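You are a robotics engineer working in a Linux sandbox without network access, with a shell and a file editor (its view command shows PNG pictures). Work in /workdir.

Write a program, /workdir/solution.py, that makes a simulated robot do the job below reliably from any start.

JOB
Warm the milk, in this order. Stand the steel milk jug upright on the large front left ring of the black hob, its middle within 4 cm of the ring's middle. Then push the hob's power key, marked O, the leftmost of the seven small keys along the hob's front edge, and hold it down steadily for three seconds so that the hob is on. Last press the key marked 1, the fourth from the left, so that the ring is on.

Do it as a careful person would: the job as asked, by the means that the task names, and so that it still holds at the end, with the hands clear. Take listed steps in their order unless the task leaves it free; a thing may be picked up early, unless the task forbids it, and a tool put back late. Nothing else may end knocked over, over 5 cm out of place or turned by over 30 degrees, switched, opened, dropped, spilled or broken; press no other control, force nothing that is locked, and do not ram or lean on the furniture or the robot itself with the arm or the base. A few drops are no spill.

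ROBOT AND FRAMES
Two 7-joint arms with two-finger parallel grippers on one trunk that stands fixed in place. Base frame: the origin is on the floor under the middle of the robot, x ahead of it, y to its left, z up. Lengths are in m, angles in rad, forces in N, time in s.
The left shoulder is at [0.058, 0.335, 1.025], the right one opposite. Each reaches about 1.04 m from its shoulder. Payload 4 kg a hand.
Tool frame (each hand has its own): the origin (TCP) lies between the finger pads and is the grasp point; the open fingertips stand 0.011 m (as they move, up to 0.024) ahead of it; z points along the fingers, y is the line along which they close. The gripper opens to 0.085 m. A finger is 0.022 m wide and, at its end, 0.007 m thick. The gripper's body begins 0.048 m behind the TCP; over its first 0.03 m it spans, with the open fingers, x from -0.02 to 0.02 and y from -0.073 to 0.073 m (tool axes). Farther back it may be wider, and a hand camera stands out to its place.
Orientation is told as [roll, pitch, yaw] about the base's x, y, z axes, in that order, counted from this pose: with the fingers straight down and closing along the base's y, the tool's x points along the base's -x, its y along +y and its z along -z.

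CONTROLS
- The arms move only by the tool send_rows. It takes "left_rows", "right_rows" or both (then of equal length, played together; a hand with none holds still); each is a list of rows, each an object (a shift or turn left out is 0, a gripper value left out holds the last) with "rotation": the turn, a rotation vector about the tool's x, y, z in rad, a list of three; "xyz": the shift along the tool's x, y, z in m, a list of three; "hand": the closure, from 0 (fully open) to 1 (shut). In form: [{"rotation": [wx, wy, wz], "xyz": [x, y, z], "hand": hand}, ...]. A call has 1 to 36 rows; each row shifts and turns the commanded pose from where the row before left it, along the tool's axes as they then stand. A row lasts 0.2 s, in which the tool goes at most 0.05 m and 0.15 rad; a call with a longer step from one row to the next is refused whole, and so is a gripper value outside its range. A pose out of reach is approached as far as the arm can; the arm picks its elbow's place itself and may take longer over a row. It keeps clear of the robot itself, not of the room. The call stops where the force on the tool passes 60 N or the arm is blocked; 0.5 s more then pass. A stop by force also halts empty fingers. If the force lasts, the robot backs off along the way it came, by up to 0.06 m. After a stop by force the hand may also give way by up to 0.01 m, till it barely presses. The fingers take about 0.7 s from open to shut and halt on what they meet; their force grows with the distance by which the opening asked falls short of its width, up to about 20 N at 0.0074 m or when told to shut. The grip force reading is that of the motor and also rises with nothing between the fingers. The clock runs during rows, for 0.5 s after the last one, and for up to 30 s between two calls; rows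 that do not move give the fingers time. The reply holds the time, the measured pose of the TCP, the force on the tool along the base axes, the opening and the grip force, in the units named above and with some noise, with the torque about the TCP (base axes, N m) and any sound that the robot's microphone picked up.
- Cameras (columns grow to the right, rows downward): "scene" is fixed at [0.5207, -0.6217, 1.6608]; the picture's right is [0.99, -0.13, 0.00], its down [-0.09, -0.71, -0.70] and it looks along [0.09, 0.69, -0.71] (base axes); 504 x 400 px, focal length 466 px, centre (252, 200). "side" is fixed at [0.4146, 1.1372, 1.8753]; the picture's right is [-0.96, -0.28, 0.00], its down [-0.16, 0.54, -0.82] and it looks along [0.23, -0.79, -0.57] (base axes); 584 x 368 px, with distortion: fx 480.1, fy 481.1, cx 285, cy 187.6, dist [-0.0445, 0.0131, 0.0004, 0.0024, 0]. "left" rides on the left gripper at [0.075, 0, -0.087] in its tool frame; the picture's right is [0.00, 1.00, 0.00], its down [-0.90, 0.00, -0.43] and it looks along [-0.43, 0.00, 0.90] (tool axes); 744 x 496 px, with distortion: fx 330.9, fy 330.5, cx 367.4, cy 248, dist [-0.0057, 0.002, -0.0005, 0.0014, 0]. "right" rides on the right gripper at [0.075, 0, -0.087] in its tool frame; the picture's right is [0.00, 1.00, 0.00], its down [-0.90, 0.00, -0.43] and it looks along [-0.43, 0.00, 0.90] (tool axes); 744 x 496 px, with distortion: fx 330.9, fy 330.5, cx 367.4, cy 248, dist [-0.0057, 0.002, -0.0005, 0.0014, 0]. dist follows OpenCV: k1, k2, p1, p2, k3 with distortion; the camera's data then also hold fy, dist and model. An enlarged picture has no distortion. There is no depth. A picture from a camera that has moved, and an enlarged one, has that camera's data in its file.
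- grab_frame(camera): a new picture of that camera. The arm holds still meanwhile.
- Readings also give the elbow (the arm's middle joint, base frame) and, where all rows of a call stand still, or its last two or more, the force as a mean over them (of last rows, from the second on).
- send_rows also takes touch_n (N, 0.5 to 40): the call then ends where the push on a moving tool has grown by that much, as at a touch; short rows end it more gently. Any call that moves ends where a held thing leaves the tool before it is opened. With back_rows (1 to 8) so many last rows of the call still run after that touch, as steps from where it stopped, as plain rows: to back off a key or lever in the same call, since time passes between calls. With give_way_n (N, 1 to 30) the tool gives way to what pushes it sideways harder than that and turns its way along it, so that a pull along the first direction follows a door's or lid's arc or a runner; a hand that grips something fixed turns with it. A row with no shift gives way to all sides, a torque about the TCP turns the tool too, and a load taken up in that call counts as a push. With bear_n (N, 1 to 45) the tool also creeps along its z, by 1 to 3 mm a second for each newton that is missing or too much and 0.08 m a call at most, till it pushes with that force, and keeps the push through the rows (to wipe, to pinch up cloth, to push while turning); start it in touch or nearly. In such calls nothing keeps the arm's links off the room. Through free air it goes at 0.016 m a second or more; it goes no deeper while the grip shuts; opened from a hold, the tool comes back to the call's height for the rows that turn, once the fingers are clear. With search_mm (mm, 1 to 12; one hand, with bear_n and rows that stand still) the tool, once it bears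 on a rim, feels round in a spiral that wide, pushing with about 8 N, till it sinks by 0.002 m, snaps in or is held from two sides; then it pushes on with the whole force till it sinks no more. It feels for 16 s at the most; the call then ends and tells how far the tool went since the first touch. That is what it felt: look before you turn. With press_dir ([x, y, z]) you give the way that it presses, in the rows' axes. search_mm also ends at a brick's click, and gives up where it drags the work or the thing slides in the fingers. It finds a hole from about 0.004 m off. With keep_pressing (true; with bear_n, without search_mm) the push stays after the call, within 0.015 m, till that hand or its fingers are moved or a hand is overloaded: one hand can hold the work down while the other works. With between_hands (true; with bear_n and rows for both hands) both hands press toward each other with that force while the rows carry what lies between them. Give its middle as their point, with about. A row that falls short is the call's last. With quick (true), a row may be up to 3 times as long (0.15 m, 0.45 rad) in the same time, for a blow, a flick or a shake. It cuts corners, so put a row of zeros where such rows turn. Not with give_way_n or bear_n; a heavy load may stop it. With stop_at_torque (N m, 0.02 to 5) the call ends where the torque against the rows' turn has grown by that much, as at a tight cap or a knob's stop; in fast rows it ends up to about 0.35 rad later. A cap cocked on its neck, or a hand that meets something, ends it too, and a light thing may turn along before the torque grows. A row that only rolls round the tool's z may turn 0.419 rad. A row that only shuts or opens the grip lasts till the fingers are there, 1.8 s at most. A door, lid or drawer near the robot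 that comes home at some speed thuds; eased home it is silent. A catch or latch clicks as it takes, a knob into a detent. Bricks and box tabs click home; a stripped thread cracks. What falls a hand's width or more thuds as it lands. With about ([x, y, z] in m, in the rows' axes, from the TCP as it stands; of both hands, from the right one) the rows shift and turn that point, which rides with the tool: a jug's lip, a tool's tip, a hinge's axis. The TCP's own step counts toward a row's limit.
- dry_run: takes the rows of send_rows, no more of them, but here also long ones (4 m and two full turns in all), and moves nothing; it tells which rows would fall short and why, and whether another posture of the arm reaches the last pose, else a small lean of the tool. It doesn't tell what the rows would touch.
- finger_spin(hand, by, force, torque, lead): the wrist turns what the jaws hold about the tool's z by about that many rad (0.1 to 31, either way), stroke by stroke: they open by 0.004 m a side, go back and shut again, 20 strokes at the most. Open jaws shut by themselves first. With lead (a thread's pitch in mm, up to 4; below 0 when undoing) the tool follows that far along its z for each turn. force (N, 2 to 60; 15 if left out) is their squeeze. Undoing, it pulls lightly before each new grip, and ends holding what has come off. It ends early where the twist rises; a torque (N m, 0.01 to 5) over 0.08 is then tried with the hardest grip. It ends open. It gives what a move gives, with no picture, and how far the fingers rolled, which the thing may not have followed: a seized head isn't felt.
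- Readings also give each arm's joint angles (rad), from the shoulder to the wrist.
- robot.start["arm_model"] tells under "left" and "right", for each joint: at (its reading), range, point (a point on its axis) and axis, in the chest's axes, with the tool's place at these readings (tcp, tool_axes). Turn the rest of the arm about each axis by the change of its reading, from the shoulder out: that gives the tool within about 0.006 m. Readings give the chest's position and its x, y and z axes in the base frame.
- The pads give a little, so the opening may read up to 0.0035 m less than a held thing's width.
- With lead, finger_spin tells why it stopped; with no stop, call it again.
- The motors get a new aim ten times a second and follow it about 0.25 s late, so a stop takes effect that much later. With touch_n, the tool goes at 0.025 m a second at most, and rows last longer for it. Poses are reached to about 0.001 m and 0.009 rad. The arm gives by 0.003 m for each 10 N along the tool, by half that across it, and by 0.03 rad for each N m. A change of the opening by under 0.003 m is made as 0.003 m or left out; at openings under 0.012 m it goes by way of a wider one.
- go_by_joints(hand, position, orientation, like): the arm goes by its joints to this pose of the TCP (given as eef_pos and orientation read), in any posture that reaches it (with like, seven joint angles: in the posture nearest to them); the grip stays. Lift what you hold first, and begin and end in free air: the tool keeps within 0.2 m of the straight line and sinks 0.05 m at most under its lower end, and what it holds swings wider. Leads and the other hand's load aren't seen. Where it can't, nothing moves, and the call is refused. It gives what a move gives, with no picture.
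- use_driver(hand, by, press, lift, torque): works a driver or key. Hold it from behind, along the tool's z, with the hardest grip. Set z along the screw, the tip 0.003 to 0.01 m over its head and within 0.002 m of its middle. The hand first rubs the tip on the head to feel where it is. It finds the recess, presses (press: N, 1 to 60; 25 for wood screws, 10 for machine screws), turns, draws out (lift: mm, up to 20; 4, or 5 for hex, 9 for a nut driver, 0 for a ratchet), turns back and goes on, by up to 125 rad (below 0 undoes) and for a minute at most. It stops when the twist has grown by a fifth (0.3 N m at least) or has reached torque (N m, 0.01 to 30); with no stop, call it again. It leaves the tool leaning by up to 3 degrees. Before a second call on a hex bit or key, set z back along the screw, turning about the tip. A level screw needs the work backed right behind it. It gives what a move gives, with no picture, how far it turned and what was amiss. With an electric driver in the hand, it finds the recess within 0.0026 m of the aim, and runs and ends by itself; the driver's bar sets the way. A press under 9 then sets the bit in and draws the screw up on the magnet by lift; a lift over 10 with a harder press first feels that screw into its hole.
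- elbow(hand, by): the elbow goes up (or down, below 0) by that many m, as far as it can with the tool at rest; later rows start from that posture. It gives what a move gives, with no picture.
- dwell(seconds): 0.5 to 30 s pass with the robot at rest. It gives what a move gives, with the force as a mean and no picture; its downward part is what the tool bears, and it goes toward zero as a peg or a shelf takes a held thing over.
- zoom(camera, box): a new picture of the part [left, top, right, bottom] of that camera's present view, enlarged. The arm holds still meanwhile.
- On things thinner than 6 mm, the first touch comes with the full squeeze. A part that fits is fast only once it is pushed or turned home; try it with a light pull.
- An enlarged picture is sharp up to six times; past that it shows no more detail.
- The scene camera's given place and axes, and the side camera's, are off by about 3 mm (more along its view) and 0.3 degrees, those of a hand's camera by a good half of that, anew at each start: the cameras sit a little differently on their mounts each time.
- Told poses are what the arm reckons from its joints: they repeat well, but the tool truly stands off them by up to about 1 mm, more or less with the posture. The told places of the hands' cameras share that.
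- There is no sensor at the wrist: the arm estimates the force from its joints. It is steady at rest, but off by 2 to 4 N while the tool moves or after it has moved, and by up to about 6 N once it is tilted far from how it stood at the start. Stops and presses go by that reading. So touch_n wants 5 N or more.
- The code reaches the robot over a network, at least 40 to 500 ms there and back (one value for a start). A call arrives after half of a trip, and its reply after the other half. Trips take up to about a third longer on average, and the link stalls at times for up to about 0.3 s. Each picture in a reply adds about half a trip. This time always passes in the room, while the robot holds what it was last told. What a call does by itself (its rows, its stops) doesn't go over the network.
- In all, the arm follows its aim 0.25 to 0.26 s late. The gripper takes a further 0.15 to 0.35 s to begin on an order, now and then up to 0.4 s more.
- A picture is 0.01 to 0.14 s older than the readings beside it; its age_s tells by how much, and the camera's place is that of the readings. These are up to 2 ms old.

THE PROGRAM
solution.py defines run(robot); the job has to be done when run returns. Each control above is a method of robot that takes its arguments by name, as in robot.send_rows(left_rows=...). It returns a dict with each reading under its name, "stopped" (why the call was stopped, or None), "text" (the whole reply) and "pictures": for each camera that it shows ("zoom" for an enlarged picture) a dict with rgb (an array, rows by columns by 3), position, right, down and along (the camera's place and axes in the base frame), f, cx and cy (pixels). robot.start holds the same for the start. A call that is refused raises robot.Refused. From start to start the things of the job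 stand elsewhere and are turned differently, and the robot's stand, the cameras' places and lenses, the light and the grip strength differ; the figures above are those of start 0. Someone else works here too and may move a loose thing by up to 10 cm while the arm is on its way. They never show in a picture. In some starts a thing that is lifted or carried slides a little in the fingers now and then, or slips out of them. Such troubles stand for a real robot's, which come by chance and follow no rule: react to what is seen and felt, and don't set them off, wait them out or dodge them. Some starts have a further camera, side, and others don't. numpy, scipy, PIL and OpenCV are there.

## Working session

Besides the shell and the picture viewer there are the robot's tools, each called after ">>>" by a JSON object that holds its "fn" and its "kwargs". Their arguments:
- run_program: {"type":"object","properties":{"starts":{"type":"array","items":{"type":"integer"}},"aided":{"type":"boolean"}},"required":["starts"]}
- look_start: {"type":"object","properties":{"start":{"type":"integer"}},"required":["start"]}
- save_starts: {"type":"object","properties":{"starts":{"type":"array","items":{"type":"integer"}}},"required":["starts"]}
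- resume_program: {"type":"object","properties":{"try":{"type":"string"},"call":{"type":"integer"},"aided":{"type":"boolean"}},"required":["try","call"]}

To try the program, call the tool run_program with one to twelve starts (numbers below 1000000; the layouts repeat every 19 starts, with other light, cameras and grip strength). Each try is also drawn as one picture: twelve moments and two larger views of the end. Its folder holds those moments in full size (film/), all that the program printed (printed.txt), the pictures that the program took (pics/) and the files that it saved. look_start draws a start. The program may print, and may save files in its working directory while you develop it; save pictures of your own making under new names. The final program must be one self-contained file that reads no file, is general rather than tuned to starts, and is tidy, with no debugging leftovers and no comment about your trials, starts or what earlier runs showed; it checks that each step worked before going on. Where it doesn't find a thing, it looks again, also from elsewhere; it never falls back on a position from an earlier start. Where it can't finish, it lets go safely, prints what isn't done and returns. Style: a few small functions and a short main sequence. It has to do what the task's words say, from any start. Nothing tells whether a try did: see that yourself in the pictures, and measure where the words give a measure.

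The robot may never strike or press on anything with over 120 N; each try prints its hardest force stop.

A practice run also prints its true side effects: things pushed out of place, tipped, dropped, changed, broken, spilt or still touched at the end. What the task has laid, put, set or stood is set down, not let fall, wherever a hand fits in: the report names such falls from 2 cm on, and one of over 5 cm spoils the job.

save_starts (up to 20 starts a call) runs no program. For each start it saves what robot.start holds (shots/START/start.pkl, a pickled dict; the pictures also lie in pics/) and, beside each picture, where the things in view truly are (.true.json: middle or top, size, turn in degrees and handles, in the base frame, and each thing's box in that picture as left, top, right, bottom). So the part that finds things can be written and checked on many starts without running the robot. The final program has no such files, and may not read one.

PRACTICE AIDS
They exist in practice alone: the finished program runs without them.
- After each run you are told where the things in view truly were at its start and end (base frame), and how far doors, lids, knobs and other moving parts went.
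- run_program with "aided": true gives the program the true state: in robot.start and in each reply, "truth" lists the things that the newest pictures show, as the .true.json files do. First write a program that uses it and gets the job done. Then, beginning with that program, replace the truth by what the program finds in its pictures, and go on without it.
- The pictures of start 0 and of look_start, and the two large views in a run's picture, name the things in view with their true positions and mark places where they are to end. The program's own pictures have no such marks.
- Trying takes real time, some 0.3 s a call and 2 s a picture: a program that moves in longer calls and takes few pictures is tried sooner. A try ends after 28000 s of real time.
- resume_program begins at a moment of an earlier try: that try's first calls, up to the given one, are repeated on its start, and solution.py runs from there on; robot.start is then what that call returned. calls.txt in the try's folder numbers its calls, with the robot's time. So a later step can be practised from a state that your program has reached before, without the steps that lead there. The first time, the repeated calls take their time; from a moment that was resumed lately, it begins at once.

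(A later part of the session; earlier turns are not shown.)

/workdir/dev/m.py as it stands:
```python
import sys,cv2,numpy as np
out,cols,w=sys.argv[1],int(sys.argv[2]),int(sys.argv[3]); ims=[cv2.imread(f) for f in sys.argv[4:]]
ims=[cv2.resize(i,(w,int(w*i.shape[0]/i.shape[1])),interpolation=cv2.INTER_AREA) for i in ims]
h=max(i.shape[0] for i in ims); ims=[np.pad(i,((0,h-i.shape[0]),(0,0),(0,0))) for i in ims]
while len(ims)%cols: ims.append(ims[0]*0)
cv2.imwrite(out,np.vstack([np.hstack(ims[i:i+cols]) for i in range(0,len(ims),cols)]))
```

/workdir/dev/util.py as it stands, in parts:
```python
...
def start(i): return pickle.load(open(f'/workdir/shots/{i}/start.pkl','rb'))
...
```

View /workdir/runs/018_start104/film.png

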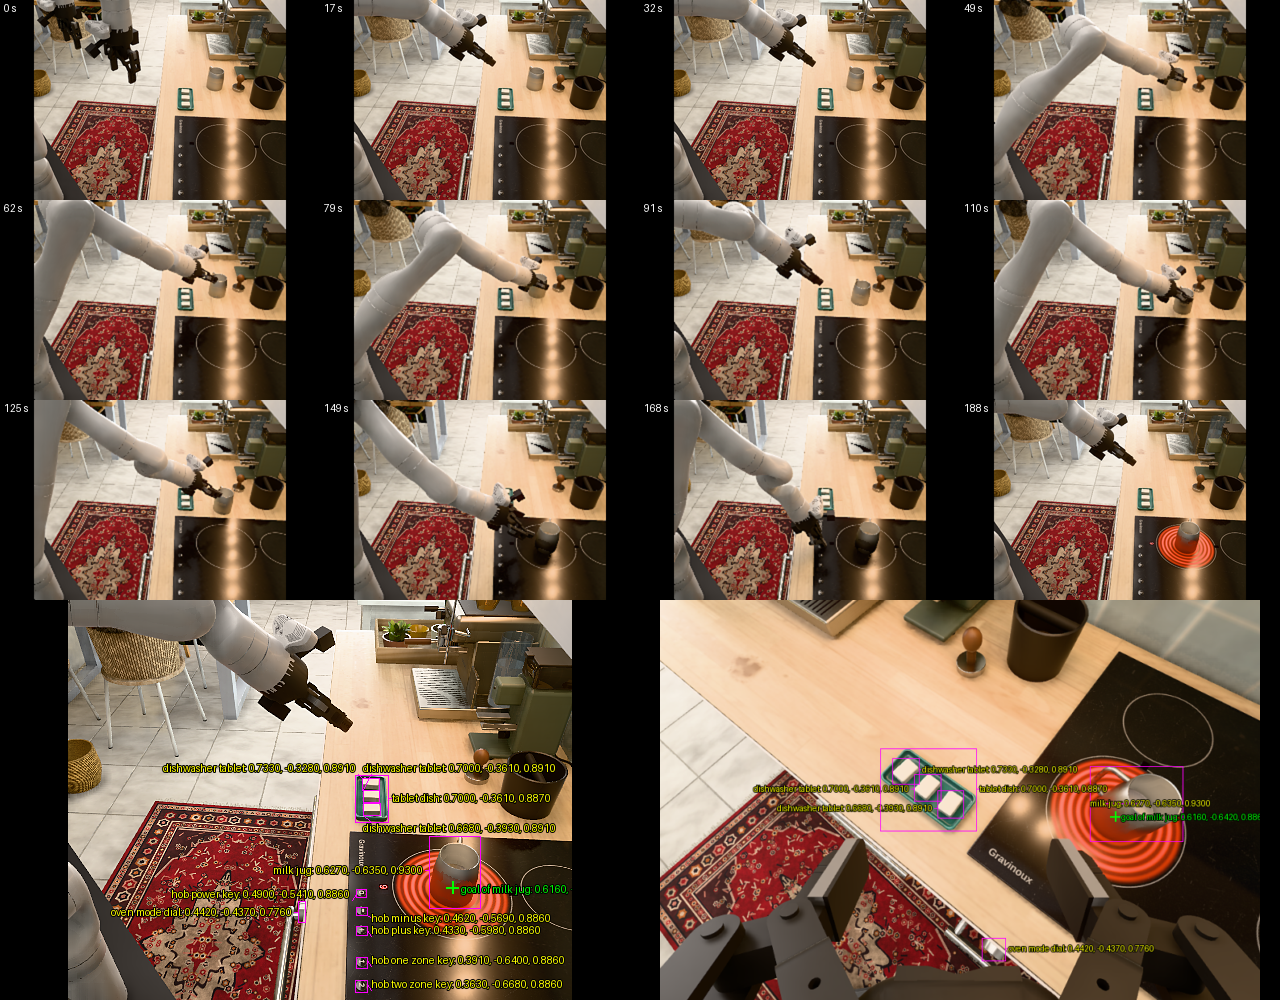

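```bash
cd /workdir; ls runs/018_start104/pics/*.png | xargs -n1 basename | tr '\n' ' '; echo; ls runs/018_start105/pics/*.png | xargs -n1 basename | tr '\n' ' '; python dev/m.py /tmp/ends.png 4 480 $(for d in runs/018_*; do ls $d/pics/*.png | tail -1; done)
```

```text
000_left.png 000_right.png 000_scene.png 000_side.png 005_scene.png 006_side.png 007_left.png 008_right.png 011_right.png 013_scene.png 014_side.png 015_left.png 016_right.png 018_right.png 021_right.png 024_right.png 026_right.png 029_right.png 039_right.png 042_right.png 044_right.png 047_right.png 049_right.png 060_right.png 062_right.png 065_right.png 067_right.png 070_right.png 080_right.png 082_right.png 085_right.png 087_right.png 089_right.png 103_right.png 105_right.png 120_right.png 123_right.png 125_right.png 
000_left.png 000_right.png 000_scene.png 000_side.png 005_scene.png 006_side.png 007_left.png 008_right.png 011_right.png 013_scene.png 014_side.png 015_left.png 016_right.png 018_left.png 021_left.png 023_left.png 026_left.png 028_left.png 038_left.png 041_left.png 043_left.png 046_left.png 048_left.png 069_left.png 071_left.png 088_right.png 092_right.png 094_right.png 
```

View /tmp/ends.png

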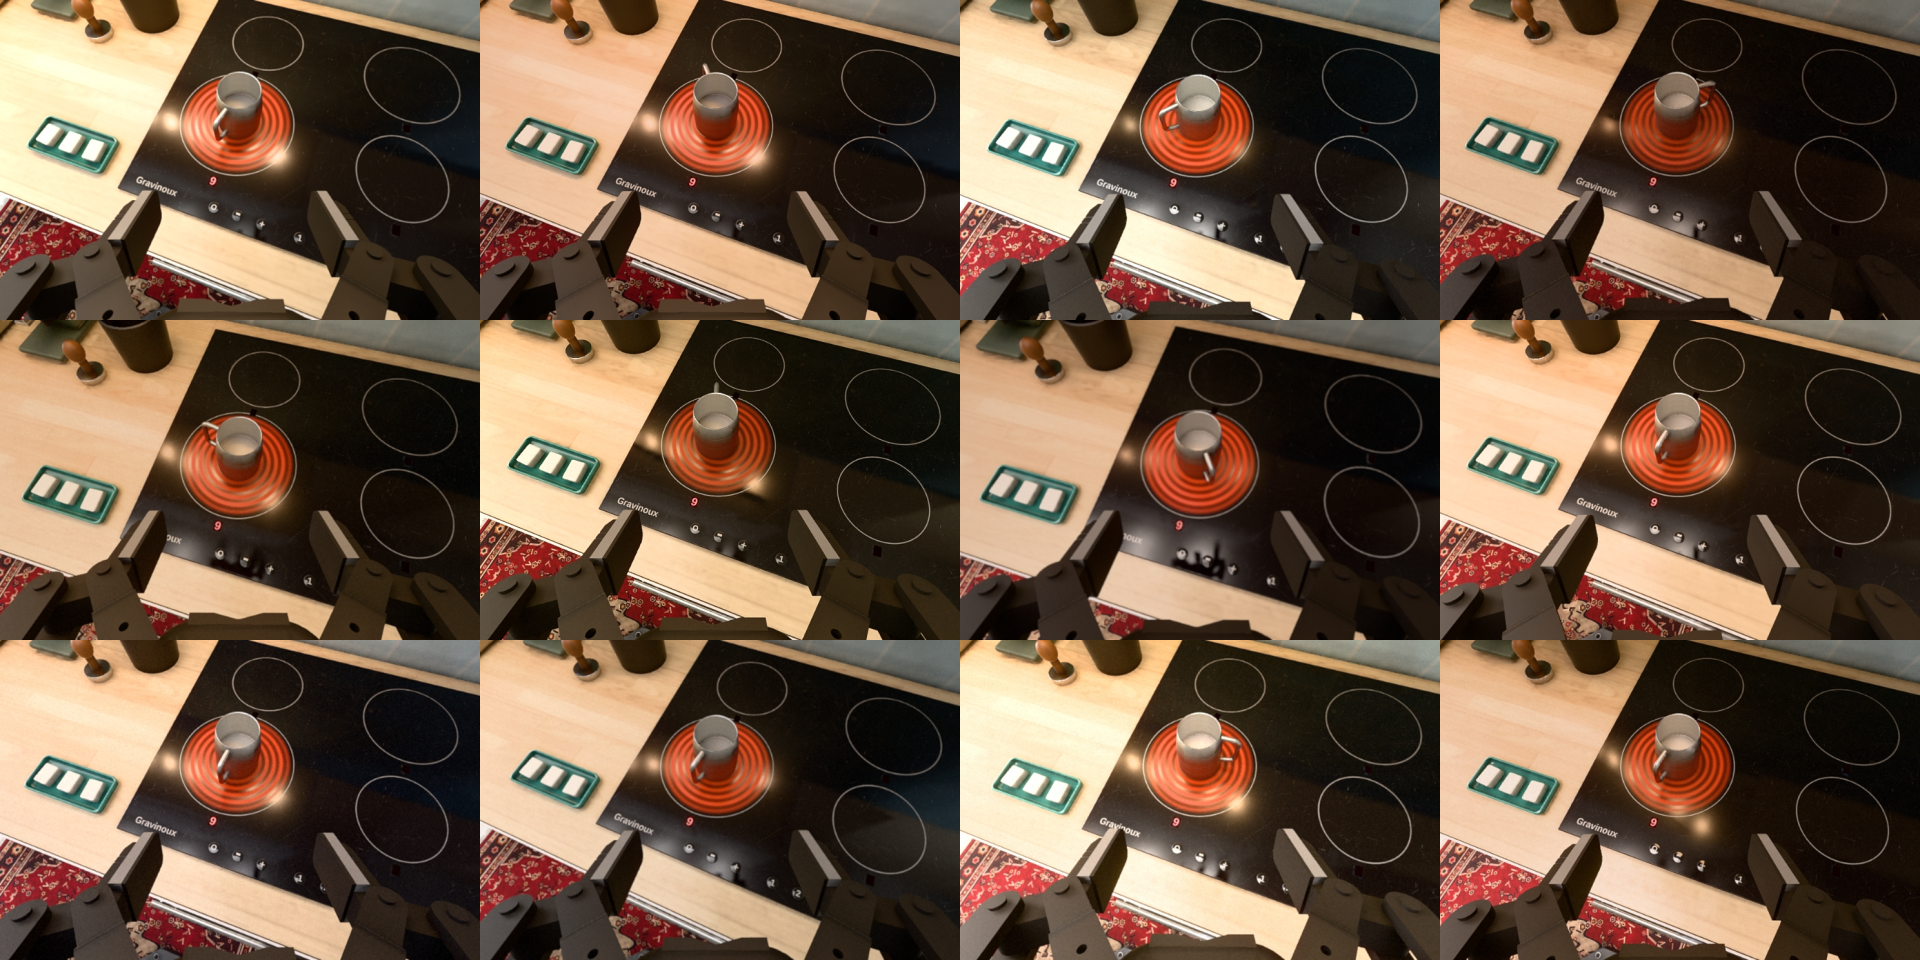

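```bash
cd /workdir; cat dev/wrap.py; cat dev/brief.py
```

```text
import time as _time
def _log(*a): open('log.txt','a').write(' '.join(str(np.round(x,4).tolist()) if isinstance(x,(np.ndarray,float,np.floating)) else str(x) for x in a)+'\n')
def _wrap(name,show):
    f=globals()[name]
    def g(*a,**k):
        t=_time.process_time(); r=f(*a,**k); _log(name,*show(a,r),f'[{_time.process_time()-t:.1f}s]'); return r
    globals()[name]=g
_wrap('fit',lambda a,r:(a[1].shape[0],r[0],round(r[1],2),'shift',(r[0]-a[2]).round(4)))
_wrap('spot_jug',lambda a,r:(len(a[0]),r[0],round(r[1],2)))
_wrap('best_pose',lambda a,r:()) if 0 else None
_wrap('spot_handle',lambda a,r:(round(np.degrees(r[3])),round(best_pose(a[0],HANDLE_OUTLINE,grid(*a[1][:3,None],np.radians(np.arange(0,360,2))),0.0007)[1],2)))
_wrap('plan_grasp',lambda a,r:(a[0].side,np.degrees(r[:2]).round(),r[2],'room',room_for_hand(a[1],*grasp_pose(a[0],a[1],*r))))
_wrap('plan_corner',lambda a,r:(np.array(from_ring(a[2],a[1])),np.array(from_ring(a[2],r))))
_wrap('take_jug',lambda a,r:(r,a[0].read('grip_width')))
_wrap('carry_jug',lambda a,r:(np.array(from_ring(a[2],r)),a[0].read('grip_width'),a[0].reply['stopped']))
_wrap('press',lambda a,r:(r,))
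_wrap('ring_is_on',lambda a,r:(r,))
_pc=np.percentile
def _perc(x,q):
    r=_pc(x,q); _log('redness',r); return r
np.percentile=_perc
_send=Arm.send
def _s(self,rows,**k):
    _send(self,rows,**k); heard=[l for l in self.reply['text'].split('\n') if l.startswith('heard')]
    _log('     ',self.side,'t',self.reply['t'],len(rows),self.read('eef_pos'),'F',self.read('contact_force'),'w',self.read('grip_width'),self.read('joint angles'),(self.reply['stopped'] or '')[:90],*heard)
Arm.send=_s
_move=Arm.move
def _m(self,point,axes,*a,**k):
    r=_move(self,point,axes,*a,**k); e=Rotation.from_matrix(self.pose()[1].T@axes).magnitude()
    if (not r or e>0.03) and 'touch_n' not in k and not (self.read('grip_width')<0.01 and np.abs(self.pose()[0]-point)[:2].max()<0.003): _log('OFF',self.side,self.pose()[0]-point,e)
    return r
Arm.move=_m
_unw=Arm.unwind
def _u(self,p,a):
    j=self.read('joint angles'); _unw(self,p,a)
    if j!=self.read('joint angles') or np.abs(j[2::2]).max()>1.5: _log('UNWIND',self.side,self.reply['t'],j,self.read('joint angles'))
Arm.unwind=_u
import sys,re,glob,ast,numpy as np
for pat in sys.argv[1:]:
  for d in sorted(glob.glob('/workdir/runs/'+pat)):
    print('==',d.split('/')[-1],open(d+'/printed.txt').read().strip()[:200])
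    J=[]; out=[]
    for l in open(d+'/log.txt'):
        l=l.rstrip()
        if l.startswith('     '):
            J.append(ast.literal_eval(re.findall(r'\[[^\]]*\]',l)[2]))
            if 'stopped' in l and 'changed by as much' not in l: out.append('\n  !'+l[:200]+'\n')
            if 'heard' in l and 'click' not in l: out.append('\n  !'+l[l.index('heard'):]+'\n')
            continue
        l=re.sub(r' \[[0-9.]+s\]$','',l)
        w=l.split()
        if w[0]=='fit':
            v=re.findall(r'\[[^\]]*\]',l); m=l[l.index(']')+2:].split()[0]; sh=np.array(ast.literal_eval(v[1]))[:3]*1000
            out.append(f"{dict([('8','fing'),('7','hob'),('1','rim')])[w[1]]} {m}"+(f"({sh[0]:.0f},{sh[1]:.0f},{sh[2]:.0f})" if w[1]=='1' else '')+';')
        elif w[0]=='spot_jug': out.append('\n  jug '+' '.join(w[1:])+';')
        elif w[0]=='carry_jug': out.append('carry '+' '.join(w[1:4])+(' touch' if 'changed' in l else ' NOTOUCH')+';')
        elif w[0]=='UNWIND':
            if float(w[2])>25 or max(map(abs,ast.literal_eval(re.findall(r'\[[^\]]*\]',l)[1])[2::2]))>1: out.append('\n  '+l+'\n')
        elif w[0]=='OFF': out.append('\n  '+l+'\n')
        else: out.append(l.replace('plan_','').replace('spot_','')+';')
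    J=np.array(J); print('  '+' '.join(out)); print('  max|j|',np.abs(J).max(0).round(1).tolist())
```

```bash
cd /workdir; cp dev/sol.py dev/keep/sol_v3.py; cat dev/sol.py dev/wrap.py > solution.py
```

```text
(no output)
```

>>> {"fn": "run_program", "kwargs": {"starts": [104,105]}}

```text
start 104: the program ran to its end; ended at 111 s after 57 calls; force stops 0; side effects: none; picture: runs/019_start104/film.png
truly, at the start (base frame, m): milk jug middle [0.885, -0.366, 0.924], turned -23.0 degrees; hob front left ring top [0.616, -0.642, 0.886], turned -135.0 degrees; hob power key middle [0.49, -0.541, 0.886], slid to -0.0 (shut 0.0, open 0.002); hob one zone key middle [0.391, -0.64, 0.886], slid to -0.0 (shut 0.0, open 0.002); hob minus key middle [0.462, -0.569, 0.886], slid to -0.0 (shut 0.0, open 0.002); hob plus key middle [0.433, -0.598, 0.886], slid to -0.0 (shut 0.0, open 0.002); hob two zone key middle [0.363, -0.668, 0.886], slid to -0.0 (shut 0.0, open 0.002); oven mode dial middle [0.442, -0.437, 0.776], turned to -0.0 degrees (shut 0.0, open 270.0); dishwasher tablet middle [0.668, -0.393, 0.891], turned 138.0 degrees; hob three zone key middle [0.334, -0.697, 0.886], slid to -0.0 (shut 0.0, open 0.002); dishwasher tablet middle [0.7, -0.361, 0.891], turned 134.0 degrees; tablet dish middle [0.7, -0.361, 0.887], turned 135.0 degrees; hob four zone key middle [0.306, -0.725, 0.886], slid to -0.0 (shut 0.0, open 0.002)
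truly, at the end (base frame, m): milk jug middle [0.627, -0.635, 0.93], turned -57.0 degrees; hob front left ring top [0.616, -0.642, 0.886], turned -135.0 degrees; hob power key middle [0.49, -0.541, 0.886], slid to -0.0 (shut 0.0, open 0.002); hob one zone key middle [0.391, -0.64, 0.886], slid to -0.0 (shut 0.0, open 0.002); dishwasher tablet middle [0.668, -0.393, 0.891], turned 138.0 degrees; dishwasher tablet middle [0.7, -0.361, 0.891], turned 134.0 degrees; tablet dish middle [0.7, -0.361, 0.887], turned 135.0 degrees; dishwasher tablet middle [0.733, -0.328, 0.891], turned 130.0 degrees; hob minus key middle [0.462, -0.569, 0.886], slid to -0.0 (shut 0.0, open 0.002); hob plus key middle [0.433, -0.598, 0.886], slid to -0.0 (shut 0.0, open 0.002); oven mode dial middle [0.442, -0.437, 0.776], turned to -0.0 degrees (shut 0.0, open 270.0); dishwasher start button middle [0.604, -0.325, 0.755], slid to -0.0 (shut 0.0, open 0.002); hob two zone key middle [0.363, -0.668, 0.886], slid to -0.0 (shut 0.0, open 0.002)
truly, parts that move: hob power key slides from 0 (shut) to 2 (open) mm: -0 at the start, -0 to 1.4 on the way, -0 at the end; hob one zone key slides from 0 (shut) to 2 (open) mm: -0 at the start, -0 to 1.4 on the way, -0 at the end; hob minus key slides from 0 (shut) to 2 (open) mm: -0 at the start, -0 to -0 on the way, -0 at the end; hob plus key slides from 0 (shut) to 2 (open) mm: -0 at the start, -0 to -0 on the way, -0 at the end; hob two zone key slides from 0 (shut) to 2 (open) mm: -0 at the start, -0 to -0 on the way, -0 at the end; oven mode dial turns from 0 (shut) to 270 (open) degrees: -0 at the start, -0 to -0 on the way, -0 at the end; hob three zone key slides from 0 (shut) to 2 (open) mm: -0 at the start, -0 to -0 on the way, -0 at the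 end; hob four zone key slides from 0 (shut) to 2 (open) mm: -0 at the start, -0 to -0 on the way, -0 at the end

start 105: the program ran to its end; ended at 128 s after 75 calls; force stops 0; side effects: none; picture: runs/019_start105/film.png
truly, at the start (base frame, m): milk jug middle [0.721, 0.394, 0.924], turned -24.0 degrees; hob front left ring top [0.84, -0.068, 0.886], turned -90.0 degrees; hob power key middle [0.679, -0.086, 0.886], slid to -0.0 (shut 0.0, open 0.002); hob one zone key middle [0.679, -0.226, 0.886], slid to -0.0 (shut 0.0, open 0.002); hob two zone key middle [0.679, -0.266, 0.886], slid to -0.0 (shut 0.0, open 0.002); hob plus key middle [0.679, -0.166, 0.886], slid to -0.0 (shut 0.0, open 0.002); hob three zone key middle [0.679, -0.306, 0.886], slid to -0.0 (shut 0.0, open 0.002); hob minus key middle [0.679, -0.126, 0.886], slid to -0.0 (shut 0.0, open 0.002); hob four zone key middle [0.679, -0.346, 0.886], slid to -0.0 (shut 0.0, open 0.002)
truly, at the end (base frame, m): milk jug middle [0.852, -0.058, 0.93], turned -63.0 degrees; hob front left ring top [0.84, -0.068, 0.886], turned -90.0 degrees; hob power key middle [0.679, -0.086, 0.886], slid to -0.0 (shut 0.0, open 0.002); hob one zone key middle [0.679, -0.226, 0.886], slid to -0.0 (shut 0.0, open 0.002); hob four zone key middle [0.679, -0.346, 0.886], slid to -0.0 (shut 0.0, open 0.002); hob three zone key middle [0.679, -0.306, 0.886], slid to -0.0 (shut 0.0, open 0.002); hob two zone key middle [0.679, -0.266, 0.886], slid to -0.0 (shut 0.0, open 0.002); dishwasher tablet middle [0.7, 0.236, 0.891], turned 175.0 degrees; dishwasher tablet middle [0.7, 0.19, 0.891], turned 179.0 degrees; tablet dish middle [0.7, 0.19, 0.887], turned -180.0 degrees; hob plus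 key middle [0.679, -0.166, 0.886], slid to -0.0 (shut 0.0, open 0.002); oven temperature dial middle [0.572, -0.386, 0.776], turned to -0.0 degrees (shut 0.0, open 260.0); dishwasher tablet middle [0.7, 0.144, 0.891], turned -177.0 degrees; hob minus key middle [0.679, -0.126, 0.886], slid to -0.0 (shut 0.0, open 0.002)
truly, parts that move: hob power key slides from 0 (shut) to 2 (open) mm: -0 at the start, -0 to 1.4 on the way, -0 at the end; hob one zone key slides from 0 (shut) to 2 (open) mm: -0 at the start, -0 to 1.4 on the way, -0 at the end; hob two zone key slides from 0 (shut) to 2 (open) mm: -0 at the start, -0 to -0 on the way, -0 at the end; hob plus key slides from 0 (shut) to 2 (open) mm: -0 at the start, -0 to -0 on the way, -0 at the end; hob three zone key slides from 0 (shut) to 2 (open) mm: -0 at the start, -0 to -0 on the way, -0 at the end; hob minus key slides from 0 (shut) to 2 (open) mm: -0 at the start, -0 to -0 on the way, -0 at the end; hob four zone key slides from 0 (shut) to 2 (open) mm: -0 at the start, -0 to -0 on the way, -0 at the end; dishwasher program dial turns from 0 (shut) to 240 (open) degrees: 0 at the start, 0 to 0 on the way, 0 at the end
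```

```bash
cd /workdir; cp dev/sol.py solution.py; for s in 104 105; do echo == $s; grep -n -A6 '^take_jug' runs/019_start$s/log.txt | sed -E 's/ \[(-?[0-9.]+, ){6}-?[0-9.]+\]//' | cut -c1-230; done
```

```text
== 104
24:take_jug True 0.0756 [0.3s]
25-      right t 52.8 3 [0.8746, -0.3798, 0.9589] F [1.5, -4.0, -5.2] w 0.0756 
26-      right t 54.9 7 [0.8332, -0.422, 0.9596] F [2.5, -5.3, -4.7] w 0.0756 
27-      right t 57.1 7 [0.791, -0.4653, 0.9588] F [2.1, -5.1, -5.1] w 0.0756 
28-      right t 59.2 7 [0.7488, -0.5068, 0.9591] F [2.8, -5.4, -4.2] w 0.0744 
29-      right t 60.8 4 [0.7311, -0.5244, 0.9593] F [2.7, -5.0, -4.2] w 0.0744 
30-      right t 62.9 7 [0.6892, -0.5679, 0.9591] F [2.2, -4.8, -4.7] w 0.0744 
== 105
24:take_jug True 0.0744 [0.3s]
25-      left t 45.4 3 [0.7149, 0.3835, 0.9582] F [-2.2, -0.9, -1.2] w 0.0744 
26-      left t 47.4 7 [0.7579, 0.3417, 0.9574] F [-1.3, -1.8, -2.2] w 0.0744 
27-      left t 49.3 7 [0.8028, 0.3018, 0.9583] F [-0.7, -1.4, -2.6] w 0.0725 
28-      left t 52.0 11 [0.8019, 0.3013, 0.9428] F [-1.8, -2.1, -1.2] w 0.0725 stopped in row 11 (left hand): the force on the tool changed by as much as was asked; the 
29-carry_jug [-0.0354, 0.3667] 0.0725 stopped in row 11 (left hand): the force on the tool changed by as much as was asked; the commanded pose now lies on the row's line, as far along as the tool got [0.0s]
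30-      left t 53.1 1 [0.8019, 0.3013, 0.9431] F [-1.8, -1.6, 0.3] w 0.0851 
--
46:take_jug True 0.0725 [0.3s]
47-      left t 70.8 3 [0.7999, 0.3025, 0.9624] F [-1.3, 1.0, -1.0] w 0.0725 
48-      left t 72.2 4 [0.8173, 0.2754, 0.9623] F [-1.1, -0.3, -1.3] w 0.0725 
49-      left t 74.1 7 [0.8209, 0.2167, 0.9619] F [-1.6, -1.1, -1.4] w 0.0725 
50-      left t 76.1 7 [0.824, 0.1566, 0.9629] F [-1.1, -1.4, -1.2] w 0.0725 
51-      left t 77.8 6 [0.8275, 0.1005, 0.9624] F [-0.1, -0.6, -1.9] w 0.0725 
52-      left t 79.8 7 [0.8309, 0.0428, 0.9628] F [-0.9, -0.1, -3.3] w 0.0725 
```

```bash
cd /workdir; cat > solution.py <<'EOF'
def run(robot):
    print(robot.start["text"])
    robot.grab_frame(camera="right")
    robot.zoom(camera="scene", box=[280, 100, 480, 260])
EOF
```

```text
(no output)
```

>>> {"fn": "resume_program", "kwargs": {"try": "018_start104", "call": 26}}

```text
start 104: the program ran to its end; ended at 56 s after 2 calls; force stops 0; side effects: milk jug is still touched; picture: runs/020_start104/film.png
truly, at the start (base frame, m): milk jug middle [0.885, -0.366, 0.924], turned -23.0 degrees; hob front left ring top [0.616, -0.642, 0.886], turned -135.0 degrees; hob power key middle [0.49, -0.541, 0.886], slid to -0.0 (shut 0.0, open 0.002); hob one zone key middle [0.391, -0.64, 0.886], slid to -0.0 (shut 0.0, open 0.002); hob minus key middle [0.462, -0.569, 0.886], slid to -0.0 (shut 0.0, open 0.002); hob plus key middle [0.433, -0.598, 0.886], slid to -0.0 (shut 0.0, open 0.002); hob two zone key middle [0.363, -0.668, 0.886], slid to -0.0 (shut 0.0, open 0.002); oven mode dial middle [0.442, -0.437, 0.776], turned to -0.0 degrees (shut 0.0, open 270.0); dishwasher tablet middle [0.668, -0.393, 0.891], turned 138.0 degrees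; hob three zone key middle [0.334, -0.697, 0.886], slid to -0.0 (shut 0.0, open 0.002); dishwasher tablet middle [0.7, -0.361, 0.891], turned 134.0 degrees; tablet dish middle [0.7, -0.361, 0.887], turned 135.0 degrees; hob four zone key middle [0.306, -0.725, 0.886], slid to -0.0 (shut 0.0, open 0.002)
truly, at the end (base frame, m): milk jug middle [0.851, -0.409, 0.924], turned -26.0 degrees; hob front left ring top [0.616, -0.642, 0.886], turned -135.0 degrees; hob power key middle [0.49, -0.541, 0.886], slid to -0.0 (shut 0.0, open 0.002); hob one zone key middle [0.391, -0.64, 0.886], slid to -0.0 (shut 0.0, open 0.002); coffee tamper middle [0.948, -0.467, 0.92], turned 135.0 degrees; dishwasher tablet middle [0.733, -0.328, 0.891], turned 130.0 degrees; dishwasher tablet middle [0.7, -0.361, 0.891], turned 134.0 degrees; tablet dish middle [0.7, -0.361, 0.887], turned 135.0 degrees; dishwasher tablet middle [0.668, -0.393, 0.891], turned 138.0 degrees; knock box middle [0.948, -0.594, 0.93], turned -135.0 degrees; coffee grinder dial middle [1.099, -0.435, 0.928], turned to 0.0 degrees (shut 0.0, open 60.0); coffee grinder middle [1.115, -0.451, 1.003], turned -135.0 degrees; dishwasher start button middle [0.604, -0.325, 0.755], slid to -0.0 (shut 0.0, open 0.002); coffee grinder cord middle [1.124, -0.609, 0.912]; dishwasher program dial middle [0.774, -0.142, 0.761], turned to 0.0 degrees (shut 0.0, open 240.0); coffee grinder plug middle [1.111, -0.644, 1.02], turned -135.0 degrees
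truly, parts that move: hob power key slides from 0 (shut) to 2 (open) mm: -0 at the start, -0 to -0 on the way, -0 at the end; hob one zone key slides from 0 (shut) to 2 (open) mm: -0 at the start, -0 to -0 on the way, -0 at the end; hob minus key slides from 0 (shut) to 2 (open) mm: -0 at the start, -0 to -0 on the way, -0 at the end; hob plus key slides from 0 (shut) to 2 (open) mm: -0 at the start, -0 to -0 on the way, -0 at the end; hob two zone key slides from 0 (shut) to 2 (open) mm: -0 at the start, -0 to -0 on the way, -0 at the end; oven mode dial turns from 0 (shut) to 270 (open) degrees: -0 at the start, -0 to -0 on the way, -0 at the end; hob three zone key slides from 0 (shut) to 2 (open) mm: -0 at the start, -0 to -0 on the way, -0 at the end; hob four zone key slides from 0 (shut) to 2 (open) mm: -0 at the start, -0 to -0 on the way, -0 at the end
t: 55.5
left_eef_pos: [0.5406, 0.3908, 1.1648]
left_orientation: [-0.002, 0.785, -3.025]
left_contact_force: [-0.5, 0.4, 1.9]
left_ft_torque: [-0.3, 0.31, -0.02]
left_grip_width: 0.0852
left_finger_force: 0.1
left_joint angles: [-0.164, -0.103, -0.026, 1.864, -0.024, 0.593, 0.033]
left_elbow: [0.0169, 0.328, 1.4431]
right_eef_pos: [0.8335, -0.4224, 0.961]
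right_orientation: [0.002, 0.962, 3.14]
right_contact_force: [2.8, -5.1, -0.4]
right_ft_torque: [0.26, 0.52, 0.54]
right_grip_width: 0.0699
right_finger_force: 33.0
right_joint angles: [-0.335, 0.761, -0.271, 1.506, 0.005, -0.056, 0.223]
right_elbow: [0.331, -0.4299, 1.3299]
right joints allow a turn about the tool's z of: [6.109, -4.538]
chest position: [-0.0, -0.0, 1.0249]
chest axes: [[1.0, 0.0, 0.0], [0.0, 1.0, 0.0], [0.0, 0.0, 1.0]]
```

```bash
cd /workdir; cp dev/sol.py solution.py; ls -dt runs/* | head -2; d=$(ls -dt runs/* | head -1); cat $d/printed.txt | cut -c1-300; ls $d/pics
```

```text
runs/020_start104
runs/019_start105
t: 55.5
left_eef_pos: [0.5406, 0.3908, 1.1648]
left_orientation: [-0.002, 0.785, -3.025]
left_contact_force: [-0.5, 0.4, 1.9]
left_ft_torque: [-0.3, 0.31, -0.02]
left_grip_width: 0.0852
left_finger_force: 0.1
left_joint angles: [-0.164, -0.103, -0.026, 1.864, -0.024, 0.593, 0.033]
left_elbow: [0.0169, 0.328, 1.4431]
right_eef_pos: [0.8335, -0.4224, 0.961]
right_orientation: [0.002, 0.962, 3.14]
right_contact_force: [2.8, -5.1, -0.4]
right_ft_torque: [0.26, 0.52, 0.54]
right_grip_width: 0.0699
right_finger_force: 33.0
right_joint angles: [-0.335, 0.761, -0.271, 1.506, 0.005, -0.056, 0.223]
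right_elbow: [0.331, -0.4299, 1.3299]
right joints allow a turn about the tool's z of: [6.109, -4.538]
chest position: [-0.0, -0.0, 1.0249]
chest axes: [[1.0, 0.0, 0.0], [0.0, 1.0, 0.0], [0.0, 0.0, 1.0]]
035_right.json
035_right.png
036_zoom.json
036_zoom.png
```

View /workdir/runs/020_start104/pics/036_zoom.png

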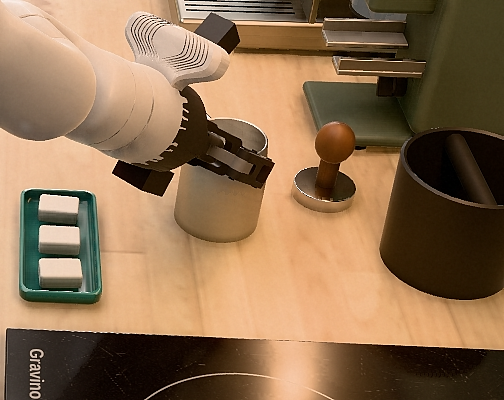

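```bash
cd /workdir; cmp dev/sol.py solution.py && cmp runs/018_start104/solution.py solution.py && echo same; python -c "
import numpy as np
r=np.random.default_rng(5)
print([int(r.integers(100,50000))*19+l for l in (17,18,0,1,2,3,4,9,11,7,10,14)])"
```

```text
same
[637885, 765129, 23370, 767905, 446407, 490469, 599416, 272868, 930593, 53036, 265402, 365384]
```

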